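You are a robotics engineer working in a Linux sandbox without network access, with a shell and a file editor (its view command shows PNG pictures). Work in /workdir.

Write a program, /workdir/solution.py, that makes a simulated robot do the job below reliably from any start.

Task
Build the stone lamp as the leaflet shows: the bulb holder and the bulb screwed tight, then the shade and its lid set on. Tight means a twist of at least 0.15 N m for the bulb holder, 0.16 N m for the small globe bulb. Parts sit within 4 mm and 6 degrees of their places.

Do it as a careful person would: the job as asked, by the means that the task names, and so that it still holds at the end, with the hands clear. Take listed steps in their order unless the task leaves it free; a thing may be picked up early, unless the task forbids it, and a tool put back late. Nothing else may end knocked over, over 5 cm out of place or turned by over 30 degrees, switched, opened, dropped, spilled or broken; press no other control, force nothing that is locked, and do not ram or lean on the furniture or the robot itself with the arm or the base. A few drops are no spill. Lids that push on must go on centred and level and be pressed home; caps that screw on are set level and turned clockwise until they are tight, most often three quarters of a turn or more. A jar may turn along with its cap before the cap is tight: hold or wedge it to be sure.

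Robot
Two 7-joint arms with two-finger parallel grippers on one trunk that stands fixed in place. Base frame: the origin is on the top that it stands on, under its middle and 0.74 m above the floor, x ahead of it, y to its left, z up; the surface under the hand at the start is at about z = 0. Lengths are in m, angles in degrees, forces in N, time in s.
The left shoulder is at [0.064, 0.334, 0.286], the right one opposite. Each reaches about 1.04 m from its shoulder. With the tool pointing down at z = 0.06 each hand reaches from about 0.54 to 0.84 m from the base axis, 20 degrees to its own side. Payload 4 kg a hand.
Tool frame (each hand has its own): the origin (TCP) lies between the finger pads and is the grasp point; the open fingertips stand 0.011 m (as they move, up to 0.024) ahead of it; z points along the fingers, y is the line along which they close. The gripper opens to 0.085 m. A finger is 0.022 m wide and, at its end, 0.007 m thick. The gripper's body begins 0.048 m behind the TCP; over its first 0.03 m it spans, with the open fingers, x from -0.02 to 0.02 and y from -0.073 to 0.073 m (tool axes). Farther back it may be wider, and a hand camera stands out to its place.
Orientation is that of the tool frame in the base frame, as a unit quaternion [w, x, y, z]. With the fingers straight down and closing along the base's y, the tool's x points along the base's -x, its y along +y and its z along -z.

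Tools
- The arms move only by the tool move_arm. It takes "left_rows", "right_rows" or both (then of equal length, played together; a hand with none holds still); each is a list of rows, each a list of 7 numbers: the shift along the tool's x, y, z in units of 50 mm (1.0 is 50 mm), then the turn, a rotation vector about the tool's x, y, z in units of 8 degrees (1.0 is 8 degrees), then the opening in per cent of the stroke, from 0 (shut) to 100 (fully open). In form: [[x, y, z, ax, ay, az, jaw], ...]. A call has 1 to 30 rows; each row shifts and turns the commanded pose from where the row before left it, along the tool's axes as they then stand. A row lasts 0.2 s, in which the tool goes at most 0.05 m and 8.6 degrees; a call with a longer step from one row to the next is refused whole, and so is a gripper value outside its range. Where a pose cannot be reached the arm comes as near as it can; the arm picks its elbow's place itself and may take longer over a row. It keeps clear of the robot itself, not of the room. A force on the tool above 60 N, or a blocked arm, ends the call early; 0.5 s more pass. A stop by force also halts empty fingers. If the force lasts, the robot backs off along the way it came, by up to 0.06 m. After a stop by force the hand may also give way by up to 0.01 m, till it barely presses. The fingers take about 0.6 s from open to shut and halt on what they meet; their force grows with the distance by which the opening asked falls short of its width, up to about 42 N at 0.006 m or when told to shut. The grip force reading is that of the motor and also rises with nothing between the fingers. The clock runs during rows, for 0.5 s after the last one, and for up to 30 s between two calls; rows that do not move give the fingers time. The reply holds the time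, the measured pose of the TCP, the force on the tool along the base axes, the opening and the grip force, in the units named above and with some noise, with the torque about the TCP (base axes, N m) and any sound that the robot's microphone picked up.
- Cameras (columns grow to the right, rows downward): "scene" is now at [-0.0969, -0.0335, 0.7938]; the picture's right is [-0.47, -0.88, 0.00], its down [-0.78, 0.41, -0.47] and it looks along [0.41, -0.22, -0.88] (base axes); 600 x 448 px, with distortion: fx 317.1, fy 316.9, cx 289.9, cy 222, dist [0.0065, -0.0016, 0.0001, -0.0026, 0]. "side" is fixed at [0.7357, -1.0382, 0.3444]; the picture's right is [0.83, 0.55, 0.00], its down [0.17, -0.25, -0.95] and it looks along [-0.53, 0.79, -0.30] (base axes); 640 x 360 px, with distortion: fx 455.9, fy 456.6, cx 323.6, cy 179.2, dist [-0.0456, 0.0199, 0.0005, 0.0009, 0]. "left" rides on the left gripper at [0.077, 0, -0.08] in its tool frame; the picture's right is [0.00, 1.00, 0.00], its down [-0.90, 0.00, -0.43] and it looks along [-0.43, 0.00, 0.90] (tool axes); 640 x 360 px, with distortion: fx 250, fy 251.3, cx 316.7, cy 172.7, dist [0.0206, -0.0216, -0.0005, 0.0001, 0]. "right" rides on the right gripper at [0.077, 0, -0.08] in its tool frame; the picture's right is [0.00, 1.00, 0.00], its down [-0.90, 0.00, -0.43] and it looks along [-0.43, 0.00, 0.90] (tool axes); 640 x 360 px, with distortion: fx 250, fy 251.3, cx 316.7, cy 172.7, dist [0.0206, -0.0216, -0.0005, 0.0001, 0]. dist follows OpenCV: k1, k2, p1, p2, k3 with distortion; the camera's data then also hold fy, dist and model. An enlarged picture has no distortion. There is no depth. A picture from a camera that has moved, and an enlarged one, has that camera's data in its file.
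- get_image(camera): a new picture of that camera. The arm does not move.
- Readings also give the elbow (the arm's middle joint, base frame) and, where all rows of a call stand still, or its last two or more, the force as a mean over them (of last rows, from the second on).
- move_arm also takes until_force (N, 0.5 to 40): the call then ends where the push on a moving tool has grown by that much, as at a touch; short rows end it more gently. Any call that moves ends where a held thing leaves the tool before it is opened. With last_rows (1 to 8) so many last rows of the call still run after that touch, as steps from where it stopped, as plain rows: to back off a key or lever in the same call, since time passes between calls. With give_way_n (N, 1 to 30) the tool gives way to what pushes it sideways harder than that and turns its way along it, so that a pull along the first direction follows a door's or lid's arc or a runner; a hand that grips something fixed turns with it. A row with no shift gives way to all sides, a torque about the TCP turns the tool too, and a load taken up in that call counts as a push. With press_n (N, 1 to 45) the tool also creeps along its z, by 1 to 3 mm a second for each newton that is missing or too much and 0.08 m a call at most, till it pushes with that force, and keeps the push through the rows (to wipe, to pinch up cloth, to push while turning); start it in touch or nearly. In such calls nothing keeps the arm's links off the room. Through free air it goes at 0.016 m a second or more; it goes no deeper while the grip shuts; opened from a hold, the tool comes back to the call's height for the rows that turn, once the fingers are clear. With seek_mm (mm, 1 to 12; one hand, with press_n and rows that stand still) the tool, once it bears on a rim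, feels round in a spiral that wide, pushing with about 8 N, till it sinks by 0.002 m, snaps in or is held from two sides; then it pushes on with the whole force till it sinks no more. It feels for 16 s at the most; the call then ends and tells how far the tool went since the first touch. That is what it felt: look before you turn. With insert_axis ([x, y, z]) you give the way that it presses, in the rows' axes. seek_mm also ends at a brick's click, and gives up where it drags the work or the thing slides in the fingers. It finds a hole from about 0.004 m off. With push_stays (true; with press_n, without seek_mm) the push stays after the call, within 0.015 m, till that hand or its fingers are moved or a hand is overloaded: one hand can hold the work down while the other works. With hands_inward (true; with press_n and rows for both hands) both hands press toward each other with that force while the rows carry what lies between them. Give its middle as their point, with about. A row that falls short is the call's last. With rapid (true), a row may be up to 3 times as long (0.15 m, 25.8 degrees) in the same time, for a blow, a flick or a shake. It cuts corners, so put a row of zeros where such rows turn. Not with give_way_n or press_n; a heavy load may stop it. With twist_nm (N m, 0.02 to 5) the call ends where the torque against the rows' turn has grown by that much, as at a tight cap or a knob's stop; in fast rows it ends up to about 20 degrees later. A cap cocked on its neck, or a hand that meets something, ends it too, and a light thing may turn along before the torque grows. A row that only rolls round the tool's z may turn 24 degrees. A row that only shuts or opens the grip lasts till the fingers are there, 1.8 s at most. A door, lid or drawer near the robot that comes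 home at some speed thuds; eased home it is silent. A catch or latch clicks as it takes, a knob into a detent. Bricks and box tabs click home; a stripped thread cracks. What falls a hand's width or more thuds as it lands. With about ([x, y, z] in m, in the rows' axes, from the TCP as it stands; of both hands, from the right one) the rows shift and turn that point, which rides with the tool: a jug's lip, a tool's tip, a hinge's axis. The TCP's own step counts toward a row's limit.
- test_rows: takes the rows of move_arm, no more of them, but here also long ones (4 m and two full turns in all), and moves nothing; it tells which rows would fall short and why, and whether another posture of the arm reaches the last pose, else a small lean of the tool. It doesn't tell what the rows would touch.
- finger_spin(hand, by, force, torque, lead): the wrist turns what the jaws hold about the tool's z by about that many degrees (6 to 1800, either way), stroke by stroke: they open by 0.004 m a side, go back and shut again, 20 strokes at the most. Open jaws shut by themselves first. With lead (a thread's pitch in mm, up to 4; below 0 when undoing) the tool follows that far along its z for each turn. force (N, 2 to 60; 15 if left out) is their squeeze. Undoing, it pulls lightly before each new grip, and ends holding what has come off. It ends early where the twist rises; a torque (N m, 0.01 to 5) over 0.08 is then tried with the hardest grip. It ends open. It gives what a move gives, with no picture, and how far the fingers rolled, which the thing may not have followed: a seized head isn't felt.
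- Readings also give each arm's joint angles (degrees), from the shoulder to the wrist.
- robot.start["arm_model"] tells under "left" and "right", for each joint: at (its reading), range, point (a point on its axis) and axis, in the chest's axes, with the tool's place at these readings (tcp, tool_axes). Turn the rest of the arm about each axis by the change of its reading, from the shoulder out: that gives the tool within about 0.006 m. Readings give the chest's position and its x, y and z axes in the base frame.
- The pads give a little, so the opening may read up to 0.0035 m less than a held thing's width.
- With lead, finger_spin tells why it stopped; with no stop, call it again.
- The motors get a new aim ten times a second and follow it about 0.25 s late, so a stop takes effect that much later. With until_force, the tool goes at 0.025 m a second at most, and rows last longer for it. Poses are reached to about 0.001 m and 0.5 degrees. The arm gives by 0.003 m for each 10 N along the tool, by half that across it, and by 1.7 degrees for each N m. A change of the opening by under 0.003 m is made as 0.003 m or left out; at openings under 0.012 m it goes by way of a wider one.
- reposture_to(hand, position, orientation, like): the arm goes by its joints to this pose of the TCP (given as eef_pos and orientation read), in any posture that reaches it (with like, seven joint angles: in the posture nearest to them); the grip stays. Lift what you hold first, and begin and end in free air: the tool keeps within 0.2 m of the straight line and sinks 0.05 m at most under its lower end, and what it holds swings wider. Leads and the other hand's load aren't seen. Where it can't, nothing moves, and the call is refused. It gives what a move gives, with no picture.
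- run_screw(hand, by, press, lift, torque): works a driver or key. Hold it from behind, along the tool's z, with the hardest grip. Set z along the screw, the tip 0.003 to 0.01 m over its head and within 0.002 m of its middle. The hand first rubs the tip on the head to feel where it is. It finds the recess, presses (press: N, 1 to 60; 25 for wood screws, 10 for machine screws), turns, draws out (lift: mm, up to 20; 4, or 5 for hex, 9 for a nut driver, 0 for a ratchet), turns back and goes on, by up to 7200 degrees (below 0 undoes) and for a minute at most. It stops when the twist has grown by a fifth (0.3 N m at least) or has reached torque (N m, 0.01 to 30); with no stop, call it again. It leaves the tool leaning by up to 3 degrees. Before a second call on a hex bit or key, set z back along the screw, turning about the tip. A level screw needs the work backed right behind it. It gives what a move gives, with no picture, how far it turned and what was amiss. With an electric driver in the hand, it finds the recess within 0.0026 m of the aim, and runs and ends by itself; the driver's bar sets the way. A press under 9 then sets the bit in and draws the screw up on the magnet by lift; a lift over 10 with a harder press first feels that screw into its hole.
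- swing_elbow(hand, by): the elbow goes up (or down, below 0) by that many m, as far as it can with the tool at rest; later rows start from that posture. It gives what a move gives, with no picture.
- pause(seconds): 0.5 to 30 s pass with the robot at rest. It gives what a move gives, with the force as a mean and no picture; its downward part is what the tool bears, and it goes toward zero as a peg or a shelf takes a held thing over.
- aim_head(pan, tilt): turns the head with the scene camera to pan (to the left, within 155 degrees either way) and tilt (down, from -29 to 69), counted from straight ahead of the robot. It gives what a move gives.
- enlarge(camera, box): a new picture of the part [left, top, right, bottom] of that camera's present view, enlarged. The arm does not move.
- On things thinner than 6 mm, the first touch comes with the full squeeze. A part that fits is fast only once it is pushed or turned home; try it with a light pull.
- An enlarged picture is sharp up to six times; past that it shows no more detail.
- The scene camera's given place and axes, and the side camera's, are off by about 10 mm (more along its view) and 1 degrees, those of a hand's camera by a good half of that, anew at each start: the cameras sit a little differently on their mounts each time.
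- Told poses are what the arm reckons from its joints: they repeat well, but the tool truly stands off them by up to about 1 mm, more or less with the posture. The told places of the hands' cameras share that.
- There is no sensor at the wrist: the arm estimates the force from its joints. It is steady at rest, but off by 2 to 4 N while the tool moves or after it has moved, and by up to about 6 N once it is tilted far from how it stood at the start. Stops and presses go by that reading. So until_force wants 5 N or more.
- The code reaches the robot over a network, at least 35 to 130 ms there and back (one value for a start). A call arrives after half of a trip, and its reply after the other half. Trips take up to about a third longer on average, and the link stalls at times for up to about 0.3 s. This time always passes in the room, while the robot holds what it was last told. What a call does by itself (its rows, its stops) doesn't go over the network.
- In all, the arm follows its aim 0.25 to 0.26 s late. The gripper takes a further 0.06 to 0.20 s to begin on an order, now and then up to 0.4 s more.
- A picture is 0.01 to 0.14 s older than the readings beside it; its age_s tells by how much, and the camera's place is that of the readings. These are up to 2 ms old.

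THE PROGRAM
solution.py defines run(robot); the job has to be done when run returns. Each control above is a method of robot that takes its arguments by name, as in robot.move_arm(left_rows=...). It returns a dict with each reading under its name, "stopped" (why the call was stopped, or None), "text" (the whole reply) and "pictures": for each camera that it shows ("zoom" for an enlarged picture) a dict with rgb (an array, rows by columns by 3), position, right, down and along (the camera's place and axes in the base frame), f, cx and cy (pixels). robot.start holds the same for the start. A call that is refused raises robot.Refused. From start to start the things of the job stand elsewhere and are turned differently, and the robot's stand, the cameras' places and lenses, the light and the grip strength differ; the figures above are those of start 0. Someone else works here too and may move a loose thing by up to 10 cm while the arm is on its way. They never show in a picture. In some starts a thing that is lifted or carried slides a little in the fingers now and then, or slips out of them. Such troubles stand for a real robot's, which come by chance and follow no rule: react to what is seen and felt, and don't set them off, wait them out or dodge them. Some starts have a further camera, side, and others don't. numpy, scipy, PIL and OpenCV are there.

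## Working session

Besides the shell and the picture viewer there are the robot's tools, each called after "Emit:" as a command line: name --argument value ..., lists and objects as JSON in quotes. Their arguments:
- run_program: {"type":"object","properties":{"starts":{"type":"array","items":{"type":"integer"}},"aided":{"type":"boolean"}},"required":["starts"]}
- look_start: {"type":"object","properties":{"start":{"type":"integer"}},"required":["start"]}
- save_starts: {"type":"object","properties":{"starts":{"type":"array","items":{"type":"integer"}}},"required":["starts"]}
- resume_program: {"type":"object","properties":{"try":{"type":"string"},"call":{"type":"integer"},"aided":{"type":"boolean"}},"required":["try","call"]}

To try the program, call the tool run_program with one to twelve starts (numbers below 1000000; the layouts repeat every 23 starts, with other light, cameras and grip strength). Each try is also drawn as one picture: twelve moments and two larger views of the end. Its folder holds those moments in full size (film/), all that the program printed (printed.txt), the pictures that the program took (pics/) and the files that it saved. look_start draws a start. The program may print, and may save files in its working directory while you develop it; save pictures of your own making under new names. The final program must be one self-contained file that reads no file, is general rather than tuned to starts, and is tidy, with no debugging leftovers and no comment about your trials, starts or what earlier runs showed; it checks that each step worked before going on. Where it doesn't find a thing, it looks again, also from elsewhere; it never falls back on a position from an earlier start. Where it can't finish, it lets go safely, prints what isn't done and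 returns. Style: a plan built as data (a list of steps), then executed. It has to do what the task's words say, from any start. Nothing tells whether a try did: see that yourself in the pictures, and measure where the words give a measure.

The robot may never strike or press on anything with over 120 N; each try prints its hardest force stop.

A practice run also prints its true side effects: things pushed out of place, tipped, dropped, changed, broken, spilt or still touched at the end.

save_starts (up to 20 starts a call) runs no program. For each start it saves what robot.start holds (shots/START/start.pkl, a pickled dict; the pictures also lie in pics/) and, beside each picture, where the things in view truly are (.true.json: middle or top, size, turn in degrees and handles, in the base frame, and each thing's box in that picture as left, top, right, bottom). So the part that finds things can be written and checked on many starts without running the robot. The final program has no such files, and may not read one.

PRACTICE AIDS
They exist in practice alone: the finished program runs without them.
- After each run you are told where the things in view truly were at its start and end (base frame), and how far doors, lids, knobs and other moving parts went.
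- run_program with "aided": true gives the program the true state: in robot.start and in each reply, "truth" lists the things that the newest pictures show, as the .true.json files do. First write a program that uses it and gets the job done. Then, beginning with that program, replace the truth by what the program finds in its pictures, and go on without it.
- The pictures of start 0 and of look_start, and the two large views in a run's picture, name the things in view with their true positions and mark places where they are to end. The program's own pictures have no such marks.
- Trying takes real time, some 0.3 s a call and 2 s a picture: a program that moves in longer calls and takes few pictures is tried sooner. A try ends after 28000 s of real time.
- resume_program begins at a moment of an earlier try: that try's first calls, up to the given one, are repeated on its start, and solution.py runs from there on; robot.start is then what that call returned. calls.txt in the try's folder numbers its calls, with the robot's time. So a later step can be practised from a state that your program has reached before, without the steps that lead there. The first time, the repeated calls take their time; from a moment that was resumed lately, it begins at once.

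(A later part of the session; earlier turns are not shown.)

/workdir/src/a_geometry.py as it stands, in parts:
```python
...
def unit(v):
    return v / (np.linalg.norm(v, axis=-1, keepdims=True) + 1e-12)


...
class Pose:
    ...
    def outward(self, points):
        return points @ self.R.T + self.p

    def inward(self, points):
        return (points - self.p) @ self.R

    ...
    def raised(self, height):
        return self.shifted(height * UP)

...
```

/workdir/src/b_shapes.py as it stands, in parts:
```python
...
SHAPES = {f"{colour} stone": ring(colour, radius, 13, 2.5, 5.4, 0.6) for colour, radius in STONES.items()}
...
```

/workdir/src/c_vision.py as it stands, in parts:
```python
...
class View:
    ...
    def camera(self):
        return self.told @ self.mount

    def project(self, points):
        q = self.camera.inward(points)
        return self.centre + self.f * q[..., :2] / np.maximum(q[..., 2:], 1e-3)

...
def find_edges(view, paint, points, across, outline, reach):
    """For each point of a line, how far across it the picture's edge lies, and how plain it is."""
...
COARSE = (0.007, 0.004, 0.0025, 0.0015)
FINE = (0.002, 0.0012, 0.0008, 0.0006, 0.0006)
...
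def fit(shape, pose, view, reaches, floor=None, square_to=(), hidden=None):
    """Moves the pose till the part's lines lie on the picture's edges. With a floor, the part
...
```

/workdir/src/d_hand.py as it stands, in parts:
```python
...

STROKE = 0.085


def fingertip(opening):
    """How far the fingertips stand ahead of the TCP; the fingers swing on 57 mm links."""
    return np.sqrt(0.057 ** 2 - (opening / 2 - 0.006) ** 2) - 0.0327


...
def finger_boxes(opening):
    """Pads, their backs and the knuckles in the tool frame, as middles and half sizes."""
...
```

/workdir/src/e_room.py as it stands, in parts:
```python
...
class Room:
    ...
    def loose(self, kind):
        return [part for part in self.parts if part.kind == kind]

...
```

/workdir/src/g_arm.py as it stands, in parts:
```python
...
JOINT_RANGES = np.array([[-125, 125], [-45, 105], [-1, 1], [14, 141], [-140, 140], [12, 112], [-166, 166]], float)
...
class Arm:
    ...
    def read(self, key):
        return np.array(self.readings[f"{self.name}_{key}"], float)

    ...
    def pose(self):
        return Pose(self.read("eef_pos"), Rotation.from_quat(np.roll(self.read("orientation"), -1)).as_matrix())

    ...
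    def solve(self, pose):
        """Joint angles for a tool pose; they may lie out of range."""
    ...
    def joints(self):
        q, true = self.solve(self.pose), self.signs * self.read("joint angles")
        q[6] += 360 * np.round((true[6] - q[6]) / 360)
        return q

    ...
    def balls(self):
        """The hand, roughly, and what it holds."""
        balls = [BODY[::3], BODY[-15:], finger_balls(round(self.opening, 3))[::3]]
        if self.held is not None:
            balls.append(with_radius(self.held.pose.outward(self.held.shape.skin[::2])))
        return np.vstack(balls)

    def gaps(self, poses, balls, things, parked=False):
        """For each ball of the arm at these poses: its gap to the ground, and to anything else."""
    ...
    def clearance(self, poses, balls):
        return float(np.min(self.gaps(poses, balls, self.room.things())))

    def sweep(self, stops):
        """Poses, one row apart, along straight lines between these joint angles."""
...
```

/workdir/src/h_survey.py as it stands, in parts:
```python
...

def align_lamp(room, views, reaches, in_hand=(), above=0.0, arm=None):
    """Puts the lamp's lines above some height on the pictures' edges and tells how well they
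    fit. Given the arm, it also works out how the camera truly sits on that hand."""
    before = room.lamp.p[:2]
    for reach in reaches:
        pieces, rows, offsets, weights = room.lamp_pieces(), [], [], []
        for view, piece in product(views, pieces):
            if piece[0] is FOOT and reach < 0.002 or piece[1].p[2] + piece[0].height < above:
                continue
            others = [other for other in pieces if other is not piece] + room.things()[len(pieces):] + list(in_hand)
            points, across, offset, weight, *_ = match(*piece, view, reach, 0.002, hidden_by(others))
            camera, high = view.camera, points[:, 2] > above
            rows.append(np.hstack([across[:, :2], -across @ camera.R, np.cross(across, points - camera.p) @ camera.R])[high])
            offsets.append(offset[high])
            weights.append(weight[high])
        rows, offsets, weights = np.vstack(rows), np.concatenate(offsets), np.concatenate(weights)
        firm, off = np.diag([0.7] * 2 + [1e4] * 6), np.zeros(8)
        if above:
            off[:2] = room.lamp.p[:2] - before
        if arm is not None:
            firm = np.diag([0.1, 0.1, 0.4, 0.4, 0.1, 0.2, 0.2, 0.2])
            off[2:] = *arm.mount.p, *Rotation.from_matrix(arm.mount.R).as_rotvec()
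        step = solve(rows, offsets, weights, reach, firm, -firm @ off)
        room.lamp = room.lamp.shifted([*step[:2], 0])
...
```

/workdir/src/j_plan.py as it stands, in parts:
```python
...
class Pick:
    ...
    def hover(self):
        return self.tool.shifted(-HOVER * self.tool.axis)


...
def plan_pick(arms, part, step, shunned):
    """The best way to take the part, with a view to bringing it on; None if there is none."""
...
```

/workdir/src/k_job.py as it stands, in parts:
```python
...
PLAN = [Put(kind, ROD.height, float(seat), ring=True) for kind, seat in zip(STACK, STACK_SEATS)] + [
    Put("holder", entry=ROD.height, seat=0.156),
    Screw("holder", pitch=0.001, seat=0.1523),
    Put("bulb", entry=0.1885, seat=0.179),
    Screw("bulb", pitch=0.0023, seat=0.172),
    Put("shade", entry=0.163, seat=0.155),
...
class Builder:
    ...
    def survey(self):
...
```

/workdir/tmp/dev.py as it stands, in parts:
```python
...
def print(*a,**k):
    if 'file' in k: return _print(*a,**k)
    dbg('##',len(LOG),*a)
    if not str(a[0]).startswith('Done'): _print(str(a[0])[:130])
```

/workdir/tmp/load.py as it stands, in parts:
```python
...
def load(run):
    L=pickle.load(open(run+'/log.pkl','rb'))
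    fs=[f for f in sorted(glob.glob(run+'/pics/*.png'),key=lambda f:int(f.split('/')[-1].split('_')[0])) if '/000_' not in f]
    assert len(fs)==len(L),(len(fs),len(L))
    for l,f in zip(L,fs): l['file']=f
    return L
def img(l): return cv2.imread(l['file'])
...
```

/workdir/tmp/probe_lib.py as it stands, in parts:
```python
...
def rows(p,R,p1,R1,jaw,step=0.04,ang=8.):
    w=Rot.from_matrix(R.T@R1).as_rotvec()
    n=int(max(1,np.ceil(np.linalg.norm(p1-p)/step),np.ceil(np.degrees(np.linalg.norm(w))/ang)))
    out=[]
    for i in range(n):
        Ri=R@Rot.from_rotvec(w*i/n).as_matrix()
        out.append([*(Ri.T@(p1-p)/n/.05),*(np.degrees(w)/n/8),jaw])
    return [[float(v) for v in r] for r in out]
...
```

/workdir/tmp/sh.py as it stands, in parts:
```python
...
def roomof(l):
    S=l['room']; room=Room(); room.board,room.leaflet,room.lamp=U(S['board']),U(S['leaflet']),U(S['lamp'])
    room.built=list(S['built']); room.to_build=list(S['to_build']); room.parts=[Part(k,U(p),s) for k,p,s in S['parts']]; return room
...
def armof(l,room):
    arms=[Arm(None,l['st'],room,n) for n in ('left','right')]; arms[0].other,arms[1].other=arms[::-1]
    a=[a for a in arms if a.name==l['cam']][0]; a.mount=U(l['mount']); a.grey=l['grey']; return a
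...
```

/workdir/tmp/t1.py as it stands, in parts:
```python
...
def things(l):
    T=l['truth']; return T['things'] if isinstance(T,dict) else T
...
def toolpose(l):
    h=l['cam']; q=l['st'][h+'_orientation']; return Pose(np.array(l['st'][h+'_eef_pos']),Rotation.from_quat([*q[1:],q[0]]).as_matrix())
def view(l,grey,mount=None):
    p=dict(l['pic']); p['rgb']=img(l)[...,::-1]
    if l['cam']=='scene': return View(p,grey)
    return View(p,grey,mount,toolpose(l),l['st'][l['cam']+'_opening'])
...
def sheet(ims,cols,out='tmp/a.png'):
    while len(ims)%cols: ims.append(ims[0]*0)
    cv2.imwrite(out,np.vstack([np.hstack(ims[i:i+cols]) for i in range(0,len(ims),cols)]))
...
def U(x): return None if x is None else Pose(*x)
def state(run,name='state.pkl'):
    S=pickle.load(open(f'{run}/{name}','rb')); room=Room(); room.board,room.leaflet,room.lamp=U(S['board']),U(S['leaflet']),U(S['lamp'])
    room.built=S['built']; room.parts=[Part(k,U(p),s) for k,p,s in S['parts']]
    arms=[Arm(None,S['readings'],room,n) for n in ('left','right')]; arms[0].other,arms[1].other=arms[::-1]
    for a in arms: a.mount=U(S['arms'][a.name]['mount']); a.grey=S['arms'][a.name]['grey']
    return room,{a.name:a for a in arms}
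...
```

```bash
cd /workdir
cut -c1-170 runs/021_start0/dbg.txt | head -120; cat tmp/t1.py
```

```text
survey 58 missing [] sha51 yel47 hol67 whi58 gre53 red51 blu48 pur65 spa59 spa64 spa61 spa59 bul24 lid67 spa54
0 green stone left pic 63 at [358.9, -70.2, 18.5] tilt 0 score 0.52 lean 32.0 slant 32 cost 0.63 slack 21
   grip pic 64 open 57.7 moved [-1.6, -0.5, 1.5] lean 34.1
   lamp pic 65 moved [-1.1, 0.3] score 0.43
   release z 32.0 F [-5.  -0.1 -0.1]
   seated pic 66 merit 0.44 off [0.6, 0.2, -1.6] tilt 0.8
## 67 Done: put the green stone on.
1 spacer right pic 68 at [358.3, -631.7, 4.5] tilt 0 score 0.71 lean 32.0 slant 32 cost 1.08 slack 19
   grip pic 69 open 22.0 moved [1.6, -0.0, -2.0] lean 32.4
   lamp pic 70 moved [0.8, -0.2] score 0.42
   release z 44.7 F [-0.6 -0.9 -0.6]
   seated pic 71 merit 0.62 off [-1.8, -0.6, 2.3] tilt 1.1
## 72 Done: put the spacer on.
2 red stone left pic 73 at [303.8, 35.6, 18.5] tilt 0 score 0.53 lean 32.0 slant 32 cost 0.6 slack 15
   grip pic 74 open 53.6 moved [-2.6, -1.1, 1.8] lean 34.2
   lamp pic 75 moved [-0.3, 0.2] score 0.52
   grip pic 76 open 53.6 moved [0.5, 0.7, -0.6] lean 31.5
   lamp pic 77 moved [-0.2, 0.0] score 0.53
   release z 53.2 F [ 2.6 -1.1  0.9]
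   seated pic 78 merit 0.55 off [-1.2, -0.6, -2.9] tilt 1.1
## 79 Done: put the red stone on.
3 spacer right pic 80 at [398.8, -420.4, 16.5] tilt 0 score 0.67 lean 32.0 slant 32 cost 1.1 slack 12
   grip pic 81 open 22.0 moved [1.1, -0.1, -1.3] lean 32.0
   lamp pic 82 moved [0.8, -0.5] score 0.49
   release z 65.1 F [0.3 2.8 1.9]
   seated pic 83 merit 0.26 off [-0.0, -0.9, 0.1] tilt 2.6
## 84 Done: put the spacer on.
## 84 Trying again to put the blue stone on: there is no clear way for the left hand.
4 blue stone left pic 86 at [279.3, -362.2, 18.5] tilt 0 score 0.51 lean 15.0 slant 15 cost 1.05 slack 25
   grip pic 87 open 49.9 moved [-1.0, 1.2, 3.6] lean 14.1
   lamp pic 88 moved [-1.2, 0.2] score 0.53
   grip pic 89 open 49.9 moved [-0.2, -0.4, -0.1] lean 14.4
   lamp pic 90 moved [-0.3, 0.1] score 0.52
   ! left move_arm ['until_force'] 296.4 stopped in row 8 (left hand): the force on the tool changed by as much  [347.3, -211.4, 187.5] 
   release z 70.0 F [0.4 1.5 4.7]
   seated pic 91 merit 0.55 off [1.6, 0.0, -2.2] tilt 1.2
## 92 Done: put the blue stone on.
5 spacer right pic 93 at [501.5, -465.5, 16.5] tilt 0 score 0.51 lean 0.0 slant 0 cost 0.93 slack 24
   grip pic 94 open 22.0 moved [0.5, 0.4, -1.0] lean 0.4
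   lamp pic 95 moved [1.6, -0.7] score 0.44
   release z 92.0 F [-0.2 -1.9  0.3]
   seated pic 96 merit 0.34 off [-0.2, -0.9, 1.2] tilt 0.3
## 97 Done: put the spacer on.
## 97 Trying again to put the yellow stone on: there is no clear way for the right hand.
6 yellow stone right pic 99 at [321.5, 140.0, 6.5] tilt 0 score 0.51 lean 32.0 slant 32 cost 0.6 slack 25
   grip pic 100 open 45.5 moved [1.1, 0.1, -0.4] lean 31.3
   lamp pic 101 moved [0.3, 0.3] score 0.45
   release z 96.8 F [-1.1 -1.2 -1.3]
   seated pic 102 merit 0.41 off [0.3, 0.6, -1.1] tilt 1.2
## 103 Done: put the yellow stone on.
7 spacer right pic 104 at [458.6, -503.6, 16.5] tilt 0 score 0.54 lean 0.0 slant 0 cost 0.85 slack 21
   grip pic 105 open 22.0 moved [0.3, -0.2, -0.4] lean 0.4
   lamp pic 106 moved [-0.2, 0.3] score 0.45
   release z 108.5 F [-0.2  0.4 -0.4]
   seated pic 107 merit 0.31 off [4.0, 2.3, -7.6] tilt 2.9
   seated pic 108 merit 0.34 off [1.9, 4.0, -5.2] tilt 1.9
7 spacer right pic 110 at [417.4, -528.3, 16.5] tilt 0 score 0.52 lean 0.0 slant 0 cost 0.85 slack 17
   grip pic 111 open 21.5 moved [1.0, 0.4, -0.6] lean 0.1
   lamp pic 112 moved [-0.1, 0.1] score 0.38
   ! right move_arm ['until_force'] 450.8 stopped in row 4 (right hand): the force on the tool changed by as muc  [345.3, -213.3, 195.7] 
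   ! right move_arm ['press_n', 'seek_mm', 'insert_axis'] 456.2 stopped in row 10 (right hand): it sank and bears again, or is held fr  [344.7, -213.7, 154.0] 
   ! right move_arm ['until_force'] 457.3 stopped in row 2 (right hand): the force on the tool changed by as muc  [344.8, -213.7, 154.0] 
   ! right move_arm ['press_n', 'seek_mm', 'insert_axis'] 462.7 stopped in row 10 (right hand): it sank and bears again, or is held fr  [344.9, -215.4, 154.1] 
   ! right move_arm ['until_force'] 463.7 stopped in row 2 (right hand): the force on the tool changed by as muc  [345.0, -215.3, 154.1] 
   release z 117.0 F [0.3 0.8 6.6]
   seated pic 113 merit 0.2 off [-0.7, -0.6, -0.3] tilt 5.0
## 114 Done: put the spacer on.
8 purple stone left pic 115 at [474.7, -83.4, 18.5] tilt 0 score 0.57 lean 32.0 slant 32 cost 0.6 slack 30
   grip pic 116 open 41.5 moved [-1.5, -0.3, 1.2] lean 33.5
   lamp pic 117 moved [-0.1, 0.6] score 0.45
   ! left move_arm ['until_force'] 514.1 stopped in row 12 (left hand): the force on the tool changed by as muc  [339.2, -214.8, 164.2] 
   ! left move_arm ['press_n', 'seek_mm', 'insert_axis'] 521.6 stopped in row 10 (left hand): it sank and bears again, or is held fro  [338.4, -214.4, 164.1] 
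   ! left move_arm ['until_force'] 522.9 stopped in row 2 (left hand): the force on the tool changed by as much  [338.4, -214.4, 164.1] 
   ! left move_arm ['until_force'] 541.2 stopped in row 2 (left hand): the force on the tool changed by as much  [338.6, -213.8, 163.9] 
   ! left move_arm ['press_n', 'seek_mm', 'insert_axis'] 548.7 stopped in row 10 (left hand): it sank and bears again, or is held fro  [338.1, -213.6, 163.9] 
   release z 124.4 F [ 2.6 -3.  -0.7]
   seated pic 118 merit 0.53 off [-1.7, -0.2, 6.6] tilt 0.5
   seated pic 119 merit 0.07 off [-2.3, -1.6, -1.2] tilt 5.6
## 174 Stopped: the purple stone is nowhere to be seen. Not done: put the purple stone on; put the spacer on; put the white stone on; put the holder on; screw the holder 
import sys,time; sys.path.insert(0,'tmp')
from load import load,img
for f in ('a_geometry','b_shapes','c_vision','d_hand','e_room','f_find','g_arm','h_survey','i_scan','j_plan','k_job'): exec(open(f'src/{f}.py').read())
def things(l):
    T=l['truth']; return T['things'] if isinstance(T,dict) else T
def kind(n): return {'brass spacer':'spacer','bulb holder':'holder','small globe bulb':'bulb','amber lamp shade':'shade','brass shade lid':'lid','lamp base':'base'}.get(n,n.replace(' disc',''))
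def toolpose(l):
    h=l['cam']; q=l['st'][h+'_orientation']; return Pose(np.array(l['st'][h+'_eef_pos']),Rotation.from_quat([*q[1:],q[0]]).as_matrix())
def view(l,grey,mount=None):
    p=dict(l['pic']); p['rgb']=img(l)[...,::-1]
    if l['cam']=='scene': return View(p,grey)
    return View(p,grey,mount,toolpose(l),l['st'][l['cam']+'_opening'])
def greyof(L,h):
    l=[l for l in L if l['tag']=='tile' and l['cam']==h]
    px=np.vstack([img(k)[::4,::4,::-1].reshape(-1,3) for k in l]).astype(float)
    lg=np.log(px+6); m=(np.abs(lg[:,0]-lg[:,2])<.2)&(px[:,1]>55)&(px[:,1]<150)
    return np.median(px[m],0)
def draw(v,shape,pose,im=None,col=None):
    im=np.clip(v.rgb[...,::-1]*1.2,0,255).astype('u1').copy() if im is None else im
    P,A,O=shape.lines(pose.inward(v.camera.p),shape.radius/10); P=pose.outward(P); s=v.shows(P)
    for q,o in zip(v.project(P)[s],O[s]): cv2.circle(im,(int(round(q[0]*16)),int(round(q[1]*16))),20,col or ((0,255,0) if o else (255,0,255)),-1,cv2.LINE_AA,4)
    return im
def sheet(ims,cols,out='tmp/a.png'):
    while len(ims)%cols: ims.append(ims[0]*0)
    cv2.imwrite(out,np.vstack([np.hstack(ims[i:i+cols]) for i in range(0,len(ims),cols)]))
import pickle
def U(x): return None if x is None else Pose(*x)
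def state(run,name='state.pkl'):
    S=pickle.load(open(f'{run}/{name}','rb')); room=Room(); room.board,room.leaflet,room.lamp=U(S['board']),U(S['leaflet']),U(S['lamp'])
    room.built=S['built']; room.parts=[Part(k,U(p),s) for k,p,s in S['parts']]
    arms=[Arm(None,S['readings'],room,n) for n in ('left','right')]; arms[0].other,arms[1].other=arms[::-1]
    for a in arms: a.mount=U(S['arms'][a.name]['mount']); a.grey=S['arms'][a.name]['grey']
    return room,{a.name:a for a in arms}
def av(l,arms): return view(l,arms[l['cam']].grey,arms[l['cam']].mount)
def sq(im,n): 
    s=n/max(im.shape[:2]); o=np.zeros((n,n,3),'u1'); r=cv2.resize(im,None,fx=s,fy=s,interpolation=cv2.INTER_AREA)[:n,:n]; o[:r.shape[0],:r.shape[1]]=r; return o
def suggest(shape,obs,reach=.001,name=''):
    """obs: list of (pose, view, hidden). prints per-corner corrections"""
    n=len(shape.corners); A=[];B=[];W=[]
    for pose,v,hid in obs:
        P,X,o,w,_=match(shape,pose,v,reach,shape.radius/14,hid)
        if not len(P): continue
        q=pose.inward(P); x=X@pose.R; r=np.hypot(q[:,0],q[:,1]); rz=np.column_stack([r,q[:,2]]); J=np.column_stack([(x[:,:2]*q[:,:2]).sum(1)/r,x[:,2]])
        t=np.clip(((rz[:,None]-shape.corners)*shape.sides).sum(2)/(shape.sides**2).sum(1),0,1)
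        d=np.linalg.norm(rz[:,None]-shape.corners-t[...,None]*shape.sides,axis=2); i=d.argmin(1); t=t[np.arange(len(i)),i]
        a=np.zeros((len(i),n,2)); a[np.arange(len(i)),i]+=(1-t)[:,None]*J; a[np.arange(len(i)),(i+1)%n]+=t[:,None]*J
        A.append(a.reshape(len(i),-1));B.append(o);W.append(w)
    A,B,W=np.vstack(A),np.concatenate(B),np.concatenate(W)
    st=solve(A,B,W,reach,np.eye(2*n)*1.0,np.zeros(2*n)).reshape(n,2); cnt=np.linalg.norm(A.reshape(len(A),n,2),axis=2)
    print(name,' '.join(f"({c[0]*1e3:.1f}{s[0]*1e3:+.1f},{c[1]*1e3:.1f}{s[1]*1e3:+.1f})n{int(k.sum())}q{(k*W).sum()/max(k.sum(),1):.2f}" for c,s,k in zip(shape.corners,st,cnt.T) if k.sum()>20))
RUNS=['runs/018_start4']+[f'runs/019_start{s}' for s in (0,2,3,6,8)]
```

```bash
cd /workdir && cat tmp/load.py; cat > tmp/t16.py <<'E'
exec(open('tmp/sh.py').read().split("if __name__")[0])
ims=[]
for run,idx in (('021_start0',(0,1)),('021_start4',(0,1))):
    L=load('runs/'+run); S=pickle.load(open(f'runs/{run}/state.pkl','rb'))
    for i in idx:
        l=L[i]; v=view(l,S['arms'][l['cam']]['grey'],U(S['arms'][l['cam']]['mount'])); print(l['cam'],l['st'][l['cam']+'_opening'],l['shape'])
        im=cv2.resize(np.clip(img(l)*1.3,0,255).astype('u1'),None,fx=4,fy=4,interpolation=cv2.INTER_CUBIC)
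        T=toolpose(l); m,h=finger_boxes(v.opening)
        for k in (0,5):
            for s in product((-1,1),repeat=3):
                q=(v.project(T.outward(m[k]+h[k]*s))+.5)*4-.5; cv2.circle(im,(int(q[0]),int(q[1])),3,(0,0,255),-1)
        ims.append(im[800:1440,600:1950])
sheet([cv2.resize(i,None,fx=.6,fy=.6,interpolation=cv2.INTER_AREA) for i in ims],2)
E
python3 tmp/t16.py
```

```text
import pickle,glob,cv2,numpy as np
from scipy.spatial.transform import Rotation as Rot
def load(run):
    L=pickle.load(open(run+'/log.pkl','rb'))
    fs=[f for f in sorted(glob.glob(run+'/pics/*.png'),key=lambda f:int(f.split('/')[-1].split('_')[0])) if '/000_' not in f]
    assert len(fs)==len(L),(len(fs),len(L))
    for l,f in zip(L,fs): l['file']=f
    return L
def img(l): return cv2.imread(l['file'])
def proj(p,P):
    d=P-p['position']; z=d@p['along']; return np.stack([p['cx']+p['f']*(d@p['right'])/z,p['cy']+p['f']*(d@p['down'])/z],-1)
def rect(l,O,A,B,ar,br,res,grid=10):
    a=np.arange(ar[0],ar[1],res); b=np.arange(br[1],br[0],-res)
    P=np.array(O)+a[None,:,None]*1e-3*np.array(A)+b[:,None,None]*1e-3*np.array(B)
    uv=proj(l['pic'],P).astype('f4'); im=cv2.remap(img(l),uv[...,0],uv[...,1],cv2.INTER_CUBIC)
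    im=(255*(im/255.)**.7).astype('u1'); ov=im.copy()
    for v in range(int(np.ceil(ar[0]/grid))*grid,int(ar[1]),grid):
        x=int(round((v-ar[0])/res)); cv2.line(ov,(x,0),(x,len(b)),(255,255,0) if v else (0,0,255),1); cv2.putText(im,str(v),(x+1,10),0,.33,(0,0,255),1); cv2.putText(ov,str(v),(x+1,10),0,.33,(0,0,255),1)
    for v in range(int(np.ceil(br[0]/grid))*grid,int(br[1]),grid):
        y=int(round((br[1]-v)/res)); cv2.line(ov,(0,y),(len(a),y),(255,255,0) if v else (0,0,255),1); cv2.putText(im,str(v),(0,y-1),0,.33,(0,0,255),1);cv2.putText(ov,str(v),(0,y-1),0,.33,(0,0,255),1)
    return cv2.addWeighted(im,.7,ov,.3,0)
left 0.0853 (358, 640, 3)
right 0.0853 (358, 640, 3)
left 0.0852 (358, 640, 3)
right 0.0852 (358, 640, 3)
```

View /workdir/tmp/a.png

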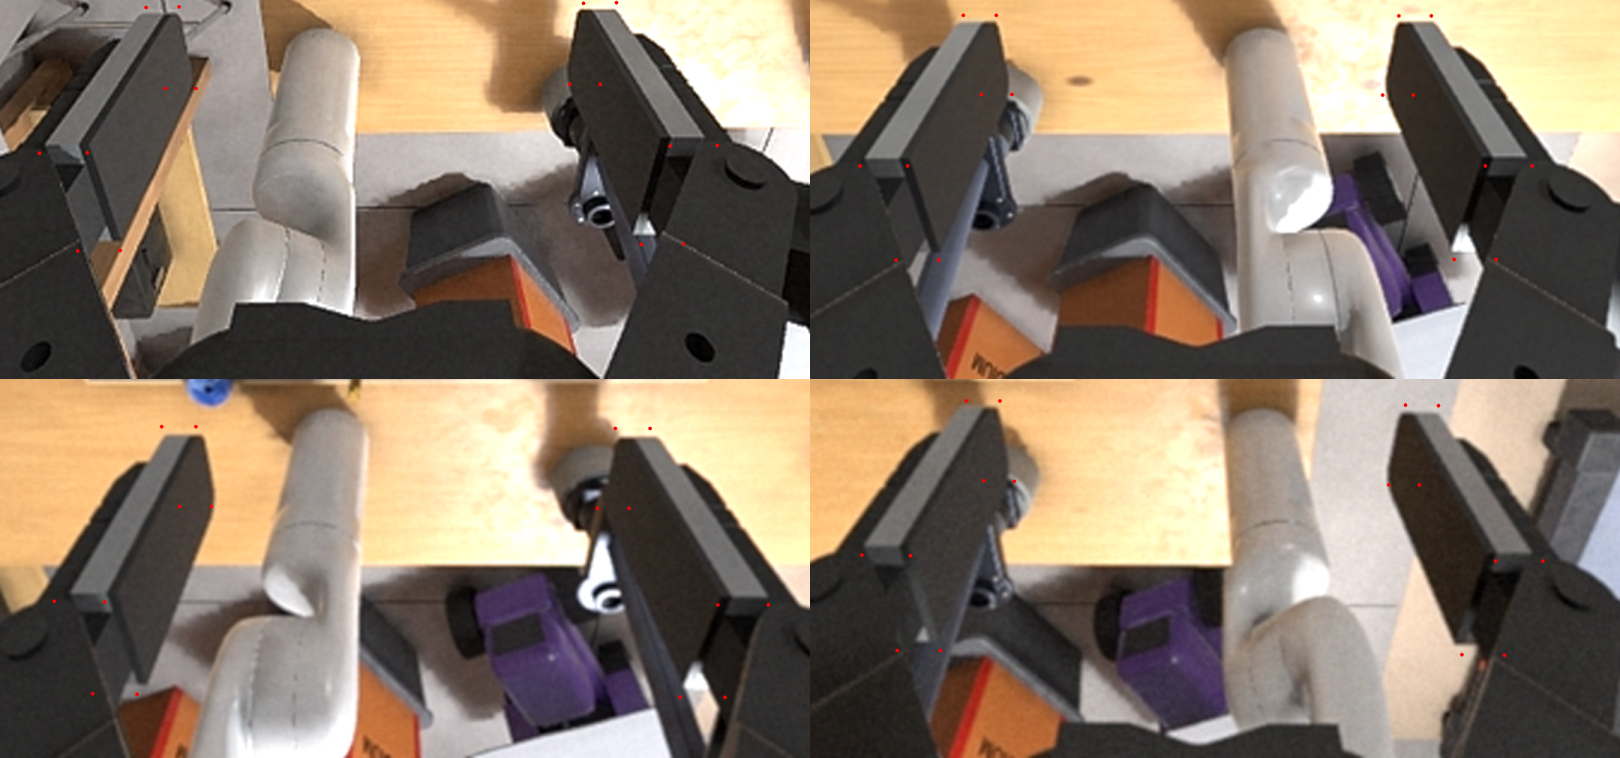

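```bash
cd /workdir && python3 - <<'E'
s=open('src/h_survey.py').read()
s=s.replace('''def align_lamp(room, views, reaches, in_hand=(), above=0.0, arm=None):
    """Puts the lamp's lines above some height on the pictures' edges and tells how well they
    fit. Given the arm, it also works out how the camera truly sits on that hand."""
''','''def match_pads(view, reach):
    """Pairs the borders of the pads' pale flanks with the picture's edges, as match does."""
    x, (inner, outer), (near, far) = PAD_FLANK
    inner, outer, near, far = np.add([inner, outer, near, far], np.repeat([view.opening / 2, fingertip(view.opening)], 2))
    corners = np.array([[x, inner, near], [x, inner, far], [x, outer, far], [x, outer, near]])
    sides = np.roll(corners, -1, axis=0) - corners
    points = np.vstack([corners + share * sides for share in np.linspace(0.2, 0.8, 12)])
    points, along = (np.vstack([v, v * [1, -1, 1]]) for v in (points, np.tile(sides, (12, 1))))
    points, along = view.tool.outward(points), along @ view.tool.R.T
    across = unit(np.cross(points - view.camera.p, along))
    offsets, plain, _ = find_edges(view, "grey", points, across, np.zeros(len(points), bool), reach)
    return points, across, offsets, plain


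def mount_rows(view, points, across):
    """How far edges move across their lines as the camera shifts and turns on its mount."""
    return np.hstack([-across @ view.camera.R, np.cross(across, points - view.camera.p) @ view.camera.R])


def align_lamp(room, views, reaches, in_hand=(), above=0.0, arm=None, pads=None):
    """Puts the lamp's lines above some height on the pictures' edges and tells how well they fit.
    Given the arm, and perhaps a view of its pads, it also works out how its camera truly sits."""
''')
s=s.replace('''            camera, high = view.camera, points[:, 2] > above
            rows.append(np.hstack([across[:, :2], -across @ camera.R, np.cross(across, points - camera.p) @ camera.R])[high])
            offsets.append(offset[high])
            weights.append(weight[high])
''','''            high = points[:, 2] > above
            rows.append(np.hstack([across[:, :2], mount_rows(view, points, across)])[high])
            offsets.append(offset[high])
            weights.append(weight[high])
        if pads is not None:
            pads.mount = arm.mount
            points, across, offset, weight = match_pads(pads, reach)
            rows.append(np.hstack([0 * across[:, :2], mount_rows(pads, points, across)]))
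            offsets.append(offset)
            weights.append(10 * weight)
''')
open('src/h_survey.py','w').write(s)
s=open('src/d_hand.py').read()
s=s.replace("STROKE = 0.085\n","STROKE = 0.085\nPAD_FLANK = 0.011, (0.0012, 0.0072), (-0.0375, -0.001)\n")
open('src/d_hand.py','w').write(s)
E
cat > tmp/t17.py <<'E'
exec(open('tmp/sh.py').read().split("if __name__")[0])
import glob
D=[]
for run in ['runs/019_start%d'%s for s in (0,2,3,6,8)]+['runs/018_start4','runs/020_start0','runs/021_start4']:
    L=load(run); S=pickle.load(open(run+'/state.pkl','rb'))
    for h in ('left','right'):
        l=[l for l in L if l['cam']==h and l['box'][2]-l['box'][0]>600 and l['st'][h+'_opening']>.084][0]
        v=view(l,S['arms'][h]['grey'],U(S['arms'][h]['mount']))
        P,X,o,w=match_pads(v,.0025)
        q=v.tool.inward(P); x=X@v.tool.R; k=np.arange(len(P))%4; sg=np.sign(q[:,1])
        d=np.where(k%2==0,o/(x[:,1]*sg),o/x[:,2])
        row=[np.median(d[(k==j)&(sg==s)])*1e3 for j in range(4) for s in (1,-1)]
        D.append(row); print(run,h,np.round(row,2),np.round(v.mount.p*1e3,1),w.mean().round(2))
print(np.mean(D,0).round(2),np.median(D,0).round(2))
E
python3 tmp/t17.py
```

```text
runs/019_start0 left [-0.58  0.84 -1.52 -1.85  0.8   0.07  1.04  0.35] [ 2.2  4.6 -3.1] 0.73
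runs/019_start0 right [ 0.87 -0.11 -2.03 -1.59  0.3  -0.67  0.41  0.55] [ 0.6  1.7 -2.5] 0.75
runs/019_start2 left [-1.57  0.31 -3.6  -0.69  0.79 -0.41 -0.6  -0.62] [-0.8 -1.2  1.6] 0.67
runs/019_start2 right [ 0.11 -0.46 -2.39 -2.61 -0.47 -1.09  0.17  0.14] [-4.3  2.3 -4.5] 0.72
runs/019_start3 left [ 1.17  1.3  -0.85 -0.31  0.44  0.67  1.21  0.71] [-2.1  4.2  5.8] 0.76
runs/019_start3 right [-0.87  1.11 -2.4  -1.42 -1.37  0.58  0.04  0.39] [ 3.2 -1.5 -3. ] 0.71
runs/019_start6 left [ 1.77  0.54 -1.2  -1.36  1.46  0.14  0.89  0.52] [1.  3.3 0.4] 0.7
runs/019_start6 right [-1.5   0.94 -2.68 -2.73  1.29  0.37  0.11  0.34] [  2.2  -1.8 -18.4] 0.71
runs/019_start8 left [-0.57  0.76 -0.97 -0.51 -0.49  1.52  0.95 -0.  ] [-2.4 -1.1  9.4] 0.73
runs/019_start8 right [ 0.   -0.37 -3.07 -2.47 -0.68 -1.1  -0.37 -0.49] [-0.8  0.4  8.9] 0.73
runs/018_start4 left [ 1.5  -0.52 -2.55 -2.33  1.01 -1.08 -0.28 -0.14] [-3.2 -3.8  0.8] 0.73
runs/018_start4 right [-0.11  0.48 -2.15 -0.58 -0.57  0.02  0.43  0.95] [-0.   0.4 -1.8] 0.7
runs/020_start0 left [-0.6   1.05 -1.82 -1.74  1.37  0.34  0.73 -0.  ] [ 2.2  4.8 -3.4] 0.72
runs/020_start0 right [ 0.29  0.64 -1.1  -1.54 -0.27  0.04  1.2   0.85] [-0.2  1.5 -2.2] 0.74
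runs/021_start4 left [ 1.29 -0.88 -1.74 -1.82  0.82  1.01  0.63  0.68] [-3.4 -4.3  1.3] 0.73
runs/021_start4 right [-0.48  1.26 -1.6  -0.52 -0.87  0.83  0.79  1.1 ] [-0.6  0.4 -1.6] 0.7
[ 0.04  0.43 -1.98 -1.5   0.22  0.08  0.46  0.33] [-0.05  0.59 -1.92 -1.57  0.37  0.11  0.53  0.37]/workdir/tmp/t17.py:11: RuntimeWarning: divide by zero encountered in divide
  d=np.where(k%2==0,o/(x[:,1]*sg),o/x[:,2])
```

```bash
cd /workdir && sed -i 's/^PAD_FLANK.*/PAD_FLANK = 0.011, (0.0014, 0.0074), (-0.0371, -0.0027)/' src/d_hand.py && cat > tmp/t18.py <<'E'
exec(open('tmp/sh.py').read().split("if __name__")[0])
for run in ['runs/021_start0','runs/021_start4']:
    L=load(run); S=pickle.load(open(run+'/survey.pkl','rb'))
    for h in ('left','right'):
        C=[l for l in L if l['cam']==h and l['by'][0]=='calibrate']; room=roomof(C[-1]); arm=armof(C[-1],room); old=arm.mount=U(S['arms'][h]['mount'])
        views=[view(l,arm.grey,arm.mount) for l in C]
        l=[l for l in L if l['cam']==h and l['box'][2]-l['box'][0]>600 and l['st'][h+'_opening']>.084][0]
        pads=view(l,arm.grey,arm.mount)
        sc=align_lamp(room,views,(.002,.0015,.0012,.001,.001),arm=arm,pads=pads)
        print(run,h,np.round(old.p*1e3,1),'->',np.round(arm.mount.p*1e3,1),np.round(room.lamp.p*1e3,1),round(sc,2),'pads',np.round(np.median(match_pads(pads,.001)[2].reshape(2,12,4),1)*1e3,1).tolist())
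        for i,l in enumerate(L):
            if l['cam']==h and l['by'][0]=='check_grip' and L[i-1]['by'][0]!='sight_lamp':
                k,hp=l['held']; out=[]
                for m in (old,arm.mount):
                    v=view(l,arm.grey,m); T=toolpose(l); p=fit(SHAPES[k],T@U(hp),v,COARSE[1:]+FINE,square_to=[T.R[:,1]])
                    out.append(np.round((p.p-(T@U(hp)).p)*1e3,1))
                print('   ',k,*out)
E
python3 tmp/t18.py
```

```text
runs/021_start0 left [ 2.4  4.7 -3.3] -> [ 2.9  4.3 -4.5] [ 342.1 -217.1   12. ] 0.39 pads [[0.4, 0.0, 0.2, 0.1], [-0.5, -0.0, -0.1, 0.0]]
    green stone [-0.6  0.6 -2.1] [-0.8 -0.  -0.8]
    red stone [-1.2  1.1 -2.8] [-1.5  0.5 -1.5]
    blue stone [-0.9  0.6 -3.7] [-1.5  0.8 -2.4]
    purple stone [-0.9  0.3 -2.1] [-1.1 -0.3 -0.7]
runs/021_start0 right [ 0.1  1.4 -2.6] -> [ 0.3  1.7 -2.9] [ 345.3 -214.7   12. ] 0.63 pads [[0.2, -0.0, 0.2, 0.1], [-0.4, -0.1, -0.1, -0.0]]
    spacer [-0.1  0.3  2.2] [-0.   0.1  2.5]
    spacer [-0.2  0.1  1.7] [-0.1 -0.1  1.8]
    spacer [ 0.2 -0.6  1. ] [ 0.1 -0.6  1.3]
    yellow stone [-0.1  0.7  0.9] [-0.   0.5  1.1]
    spacer [ 0.1 -0.3  0.4] [ 0.1 -0.2  0.7]
    spacer [ 0.1 -1.1  0.6] [ 0.1 -1.   0.9]
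runs/021_start4 left [-3.4 -4.3  1.3] -> [-5.  -4.5  0.9] [243.8 289.2  12. ] 0.37 pads [[0.3, 0.0, 0.1, -0.0], [-0.1, -0.0, -0.4, -0.2]]
    blue stone [-1.4 -0.2 -1.3] [-0.7  0.5 -1.1]
    yellow stone [ 0.4 -0.2 -3.3] [ 1.2 -0.7 -2.8]
    spacer [0.2 1.1 0.9] [1.  0.6 1.3]
    bulb [-0.   0.3  1.4] [-0.9  0.   1.7]
    shade [ 2.5  1.8 -1.5] [ 3.4  1.4 -1.3]
    lid [ 1.4 -0.2 -2.6] [ 1.7 -1.  -2.2]
runs/021_start4 right [-0.6  0.4 -1.6] -> [ 0.2  0.6 -2.1] [244.8 285.6  12. ] 0.6 pads [[0.1, 0.1, 0.2, 0.0], [-0.3, 0.4, -0.1, -0.0]]
    green stone [ 0.4 -0.2 -1. ] [ 1.2 -0.1 -0.6]
    spacer [0.1 0.6 0.6] [ 0.4 -0.1  0.9]
    red stone [ 0.2 -0.6 -2.1] [ 0.9 -0.7 -1.7]
    spacer [0.1 0.4 1.3] [0.8 0.7 1.2]
    spacer [0.4 0.9 0.8] [0.5 0.2 1.3]
    purple stone [-0.7 -0.3 -2.7] [-0.4 -0.9 -2.4]
    spacer [0.4 0.1 0.2] [-0.3 -0.1  0.8]
    white stone [ 0.  -0.1  0.3] [ 0.8 -0.2  0.7]
    holder [0.5 0.3 0.1] [0.5 0.9 0.5]
```

```bash
cd /workdir && cat > tmp/t19.py <<'E'
exec(open('tmp/sh.py').read().split("if __name__")[0])
for run,i,k in (('021_start0',84,4),('021_start0',97,6)):
    L=load('runs/'+run); l=L[i]; room=roomof(l); arm=armof(l,room); print(l['by'],arm.name,arm.pose.p,arm.other.pose.p)
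    step=PLAN[k]; part=room.loose(step.kind)[0]; pick=plan_pick([arm,arm.other],part,step,[]); print(pick.arm.name,pick.hover.p,pick.arm.solve(pick.hover).round(),pick.arm.joints().round())
    a=pick.arm; goal=pick.hover; balls,start=a.balls(),a.pose
    print('ends',a.clearance([start],balls),a.clearance([goal],balls))
    for height in (0.0, 0.15, 0.21, 0.27, 0.33, 0.39, 0.45):
        tops=[a.solve(end.raised(max(0,height-end.p[2]))) for end in (start,goal)]; here=a.joints()
        tops=[np.clip(q,JOINT_RANGES[:,0]-4,JOINT_RANGES[:,1]+4) for q in tops]
        path=a.sweep([here,*tops,a.solve(goal)])
        c=[a.clearance([p],balls) for p in path]; j=int(np.argmin(c)); g,r=a.gaps([path[j]],balls,room.things())
        print(height,np.round(np.array(c)*1e3).astype(int).tolist(),path[j].p.round(3),r.argmin()-len(balls))
E
python3 tmp/t19.py; grep -n -B3 -A3 "no clear" runs/021_start4/dbg.txt | cut -c1-150
```

```text
['scan', 'put', 'run'] left [0.3478 0.4003 0.3991] [ 0.1604 -0.6693  0.3793]
left [ 0.25424779 -0.33611371  0.08786147] [-82.  50.   0.  82.  42.  28. -71.] [14. -3.  0. 92.  0. 90. -0.]
ends 0.04900000000000001 0.018066164038241676
0.0 [49, 49, 49, 49, 49, 49, 49, 49, 49, 49, 49, 49, 49, 49, 49, 49, 49, 49, 49, 49, 49, 35, 23, 8, -4, -5, 13, 39, 18, 18] [ 0.335 -0.29   0.119] -77
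0.15 [49, 49, 49, 49, 49, 49, 49, 49, 49, 49, 49, 49, 49, 49, 49, 49, 49, 49, 49, 49, 49, 45, 45, 26, 17, 31, 41, 22, 19, 18] [ 0.329 -0.288  0.174] -114
0.21 [49, 49, 49, 49, 49, 49, 49, 49, 49, 49, 49, 49, 49, 49, 49, 49, 49, 49, 49, 49, 49, 49, 49, 49, 49, 49, 33, 26, 23, 20, 18, 18] [ 0.254 -0.336  0.088] -460
0.27 [49, 49, 49, 49, 49, 49, 49, 49, 49, 49, 49, 49, 49, 49, 49, 49, 49, 49, 49, 49, 49, 49, 49, 49, 49, 49, 30, 26, 22, 20, 18, 18] [ 0.254 -0.336  0.088] -460
0.33 [49, 49, 49, 49, 49, 49, 49, 49, 49, 49, 49, 49, 49, 49, 49, 49, 49, 49, 49, 49, 49, 49, 49, 49, 49, 45, 30, 28, 24, 20, 18, 17, 18, 18] [ 0.265 -0.345  0.141] -448
0.39 [49, 49, 49, 49, 49, 49, 49, 49, 49, 49, 49, 49, 49, 49, 49, 49, 49, 49, 49, 49, 49, 49, 49, 49, 49, 30, 31, 25, 20, 16, 15, 15, 16, 18, 18] [ 0.272 -0.353  0.163] -447
0.45 [49, 49, 49, 49, 49, 49, 49, 49, 49, 49, 49, 49, 49, 49, 49, 49, 49, 49, 49, 49, 49, 49, 49, 49, 49, 49, 38, 30, 33, 25, 18, 12, 9, 8, 9, 12, 15, 18] [ 0.287 -0.368  0.224] -445
['scan', 'put', 'run'] right [ 0.3519 -0.2408  0.2417] [0.3514 0.4    0.3808]
right [0.30394837 0.17158305 0.07642589] [ 76.  64.   0.  51. -22.  89. 141.] [ -2.   8.   0. 115.  21.  65.  62.]
ends 0.04900000000000001 0.03402132765250072
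0.0 [49, 49, 39, 47, 49, 49, 49, 49, 49, 49, 49, 26, 5, 13, 34, 34] [0.343 0.127 0.098] -470
0.15 [49, 49, 45, 49, 49, 49, 49, 49, 49, 49, 49, 16, 0, 16, 19, 22, 34] [0.332 0.14  0.158] -470
0.21 [49, 49, 49, 49, 49, 49, 49, 49, 49, 49, 49, 22, 14, 22, 17, 16, 21, 34] [0.331 0.144 0.213] -456
0.27 [49, 49, 49, 49, 49, 49, 49, 49, 49, 49, 49, 38, 22, 30, 32, 21, 14, 13, 15, 26, 34] [0.309 0.18  0.164] -456
0.33 [49, 49, 49, 49, 49, 49, 49, 49, 49, 49, 49, 49, 49, 49, 49, 37, 8, -12, -16, 4, 0, 0, 3, 10, 21, 34] [0.336 0.23  0.317] -470
0.39 [49, 49, 49, 49, 49, 49, 49, 49, 49, 49, 49, 49, 49, 49, 49, 49, 32, 4, -13, -16, 0, -5, -4, 1, 7, 15, 29, 34] [0.358 0.227 0.328] -470
0.45 [49, 49, 49, 49, 49, 49, 49, 49, 49, 49, 49, 49, 49, 49, 49, 49, 49, 49, 31, -2, -28, -35, -17, 4, -1, -1, 2, 8, 14, 27, 34] [0.366 0.217 0.375] -470
24-   release z 64.0 F [-1.8 -0.3  2. ]
25-   seated pic 77 merit 0.27 off [-0.4, -1.5, 2.3] tilt 0.2
26-## 78 Done: put the spacer on.
27:## 78 Trying again to put the blue stone on: there is no clear way for the right hand.
28-4 blue stone left pic 80 at [152.1, 462.1, 18.5] tilt 0 score 0.35 lean -32.0 slant 32 cost 1.44 slack 12
29-   grip pic 81 open 49.9 moved [-0.4, 0.6, 1.8] lean -32.0
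30-   lamp pic 82 moved [0.8, -1.0] score 0.49
```

```bash
cd /workdir && python3 tmp/sh.py 021_start0 3 107r 108r 83r 96r 113r 102r
```

```text
(no output)
```

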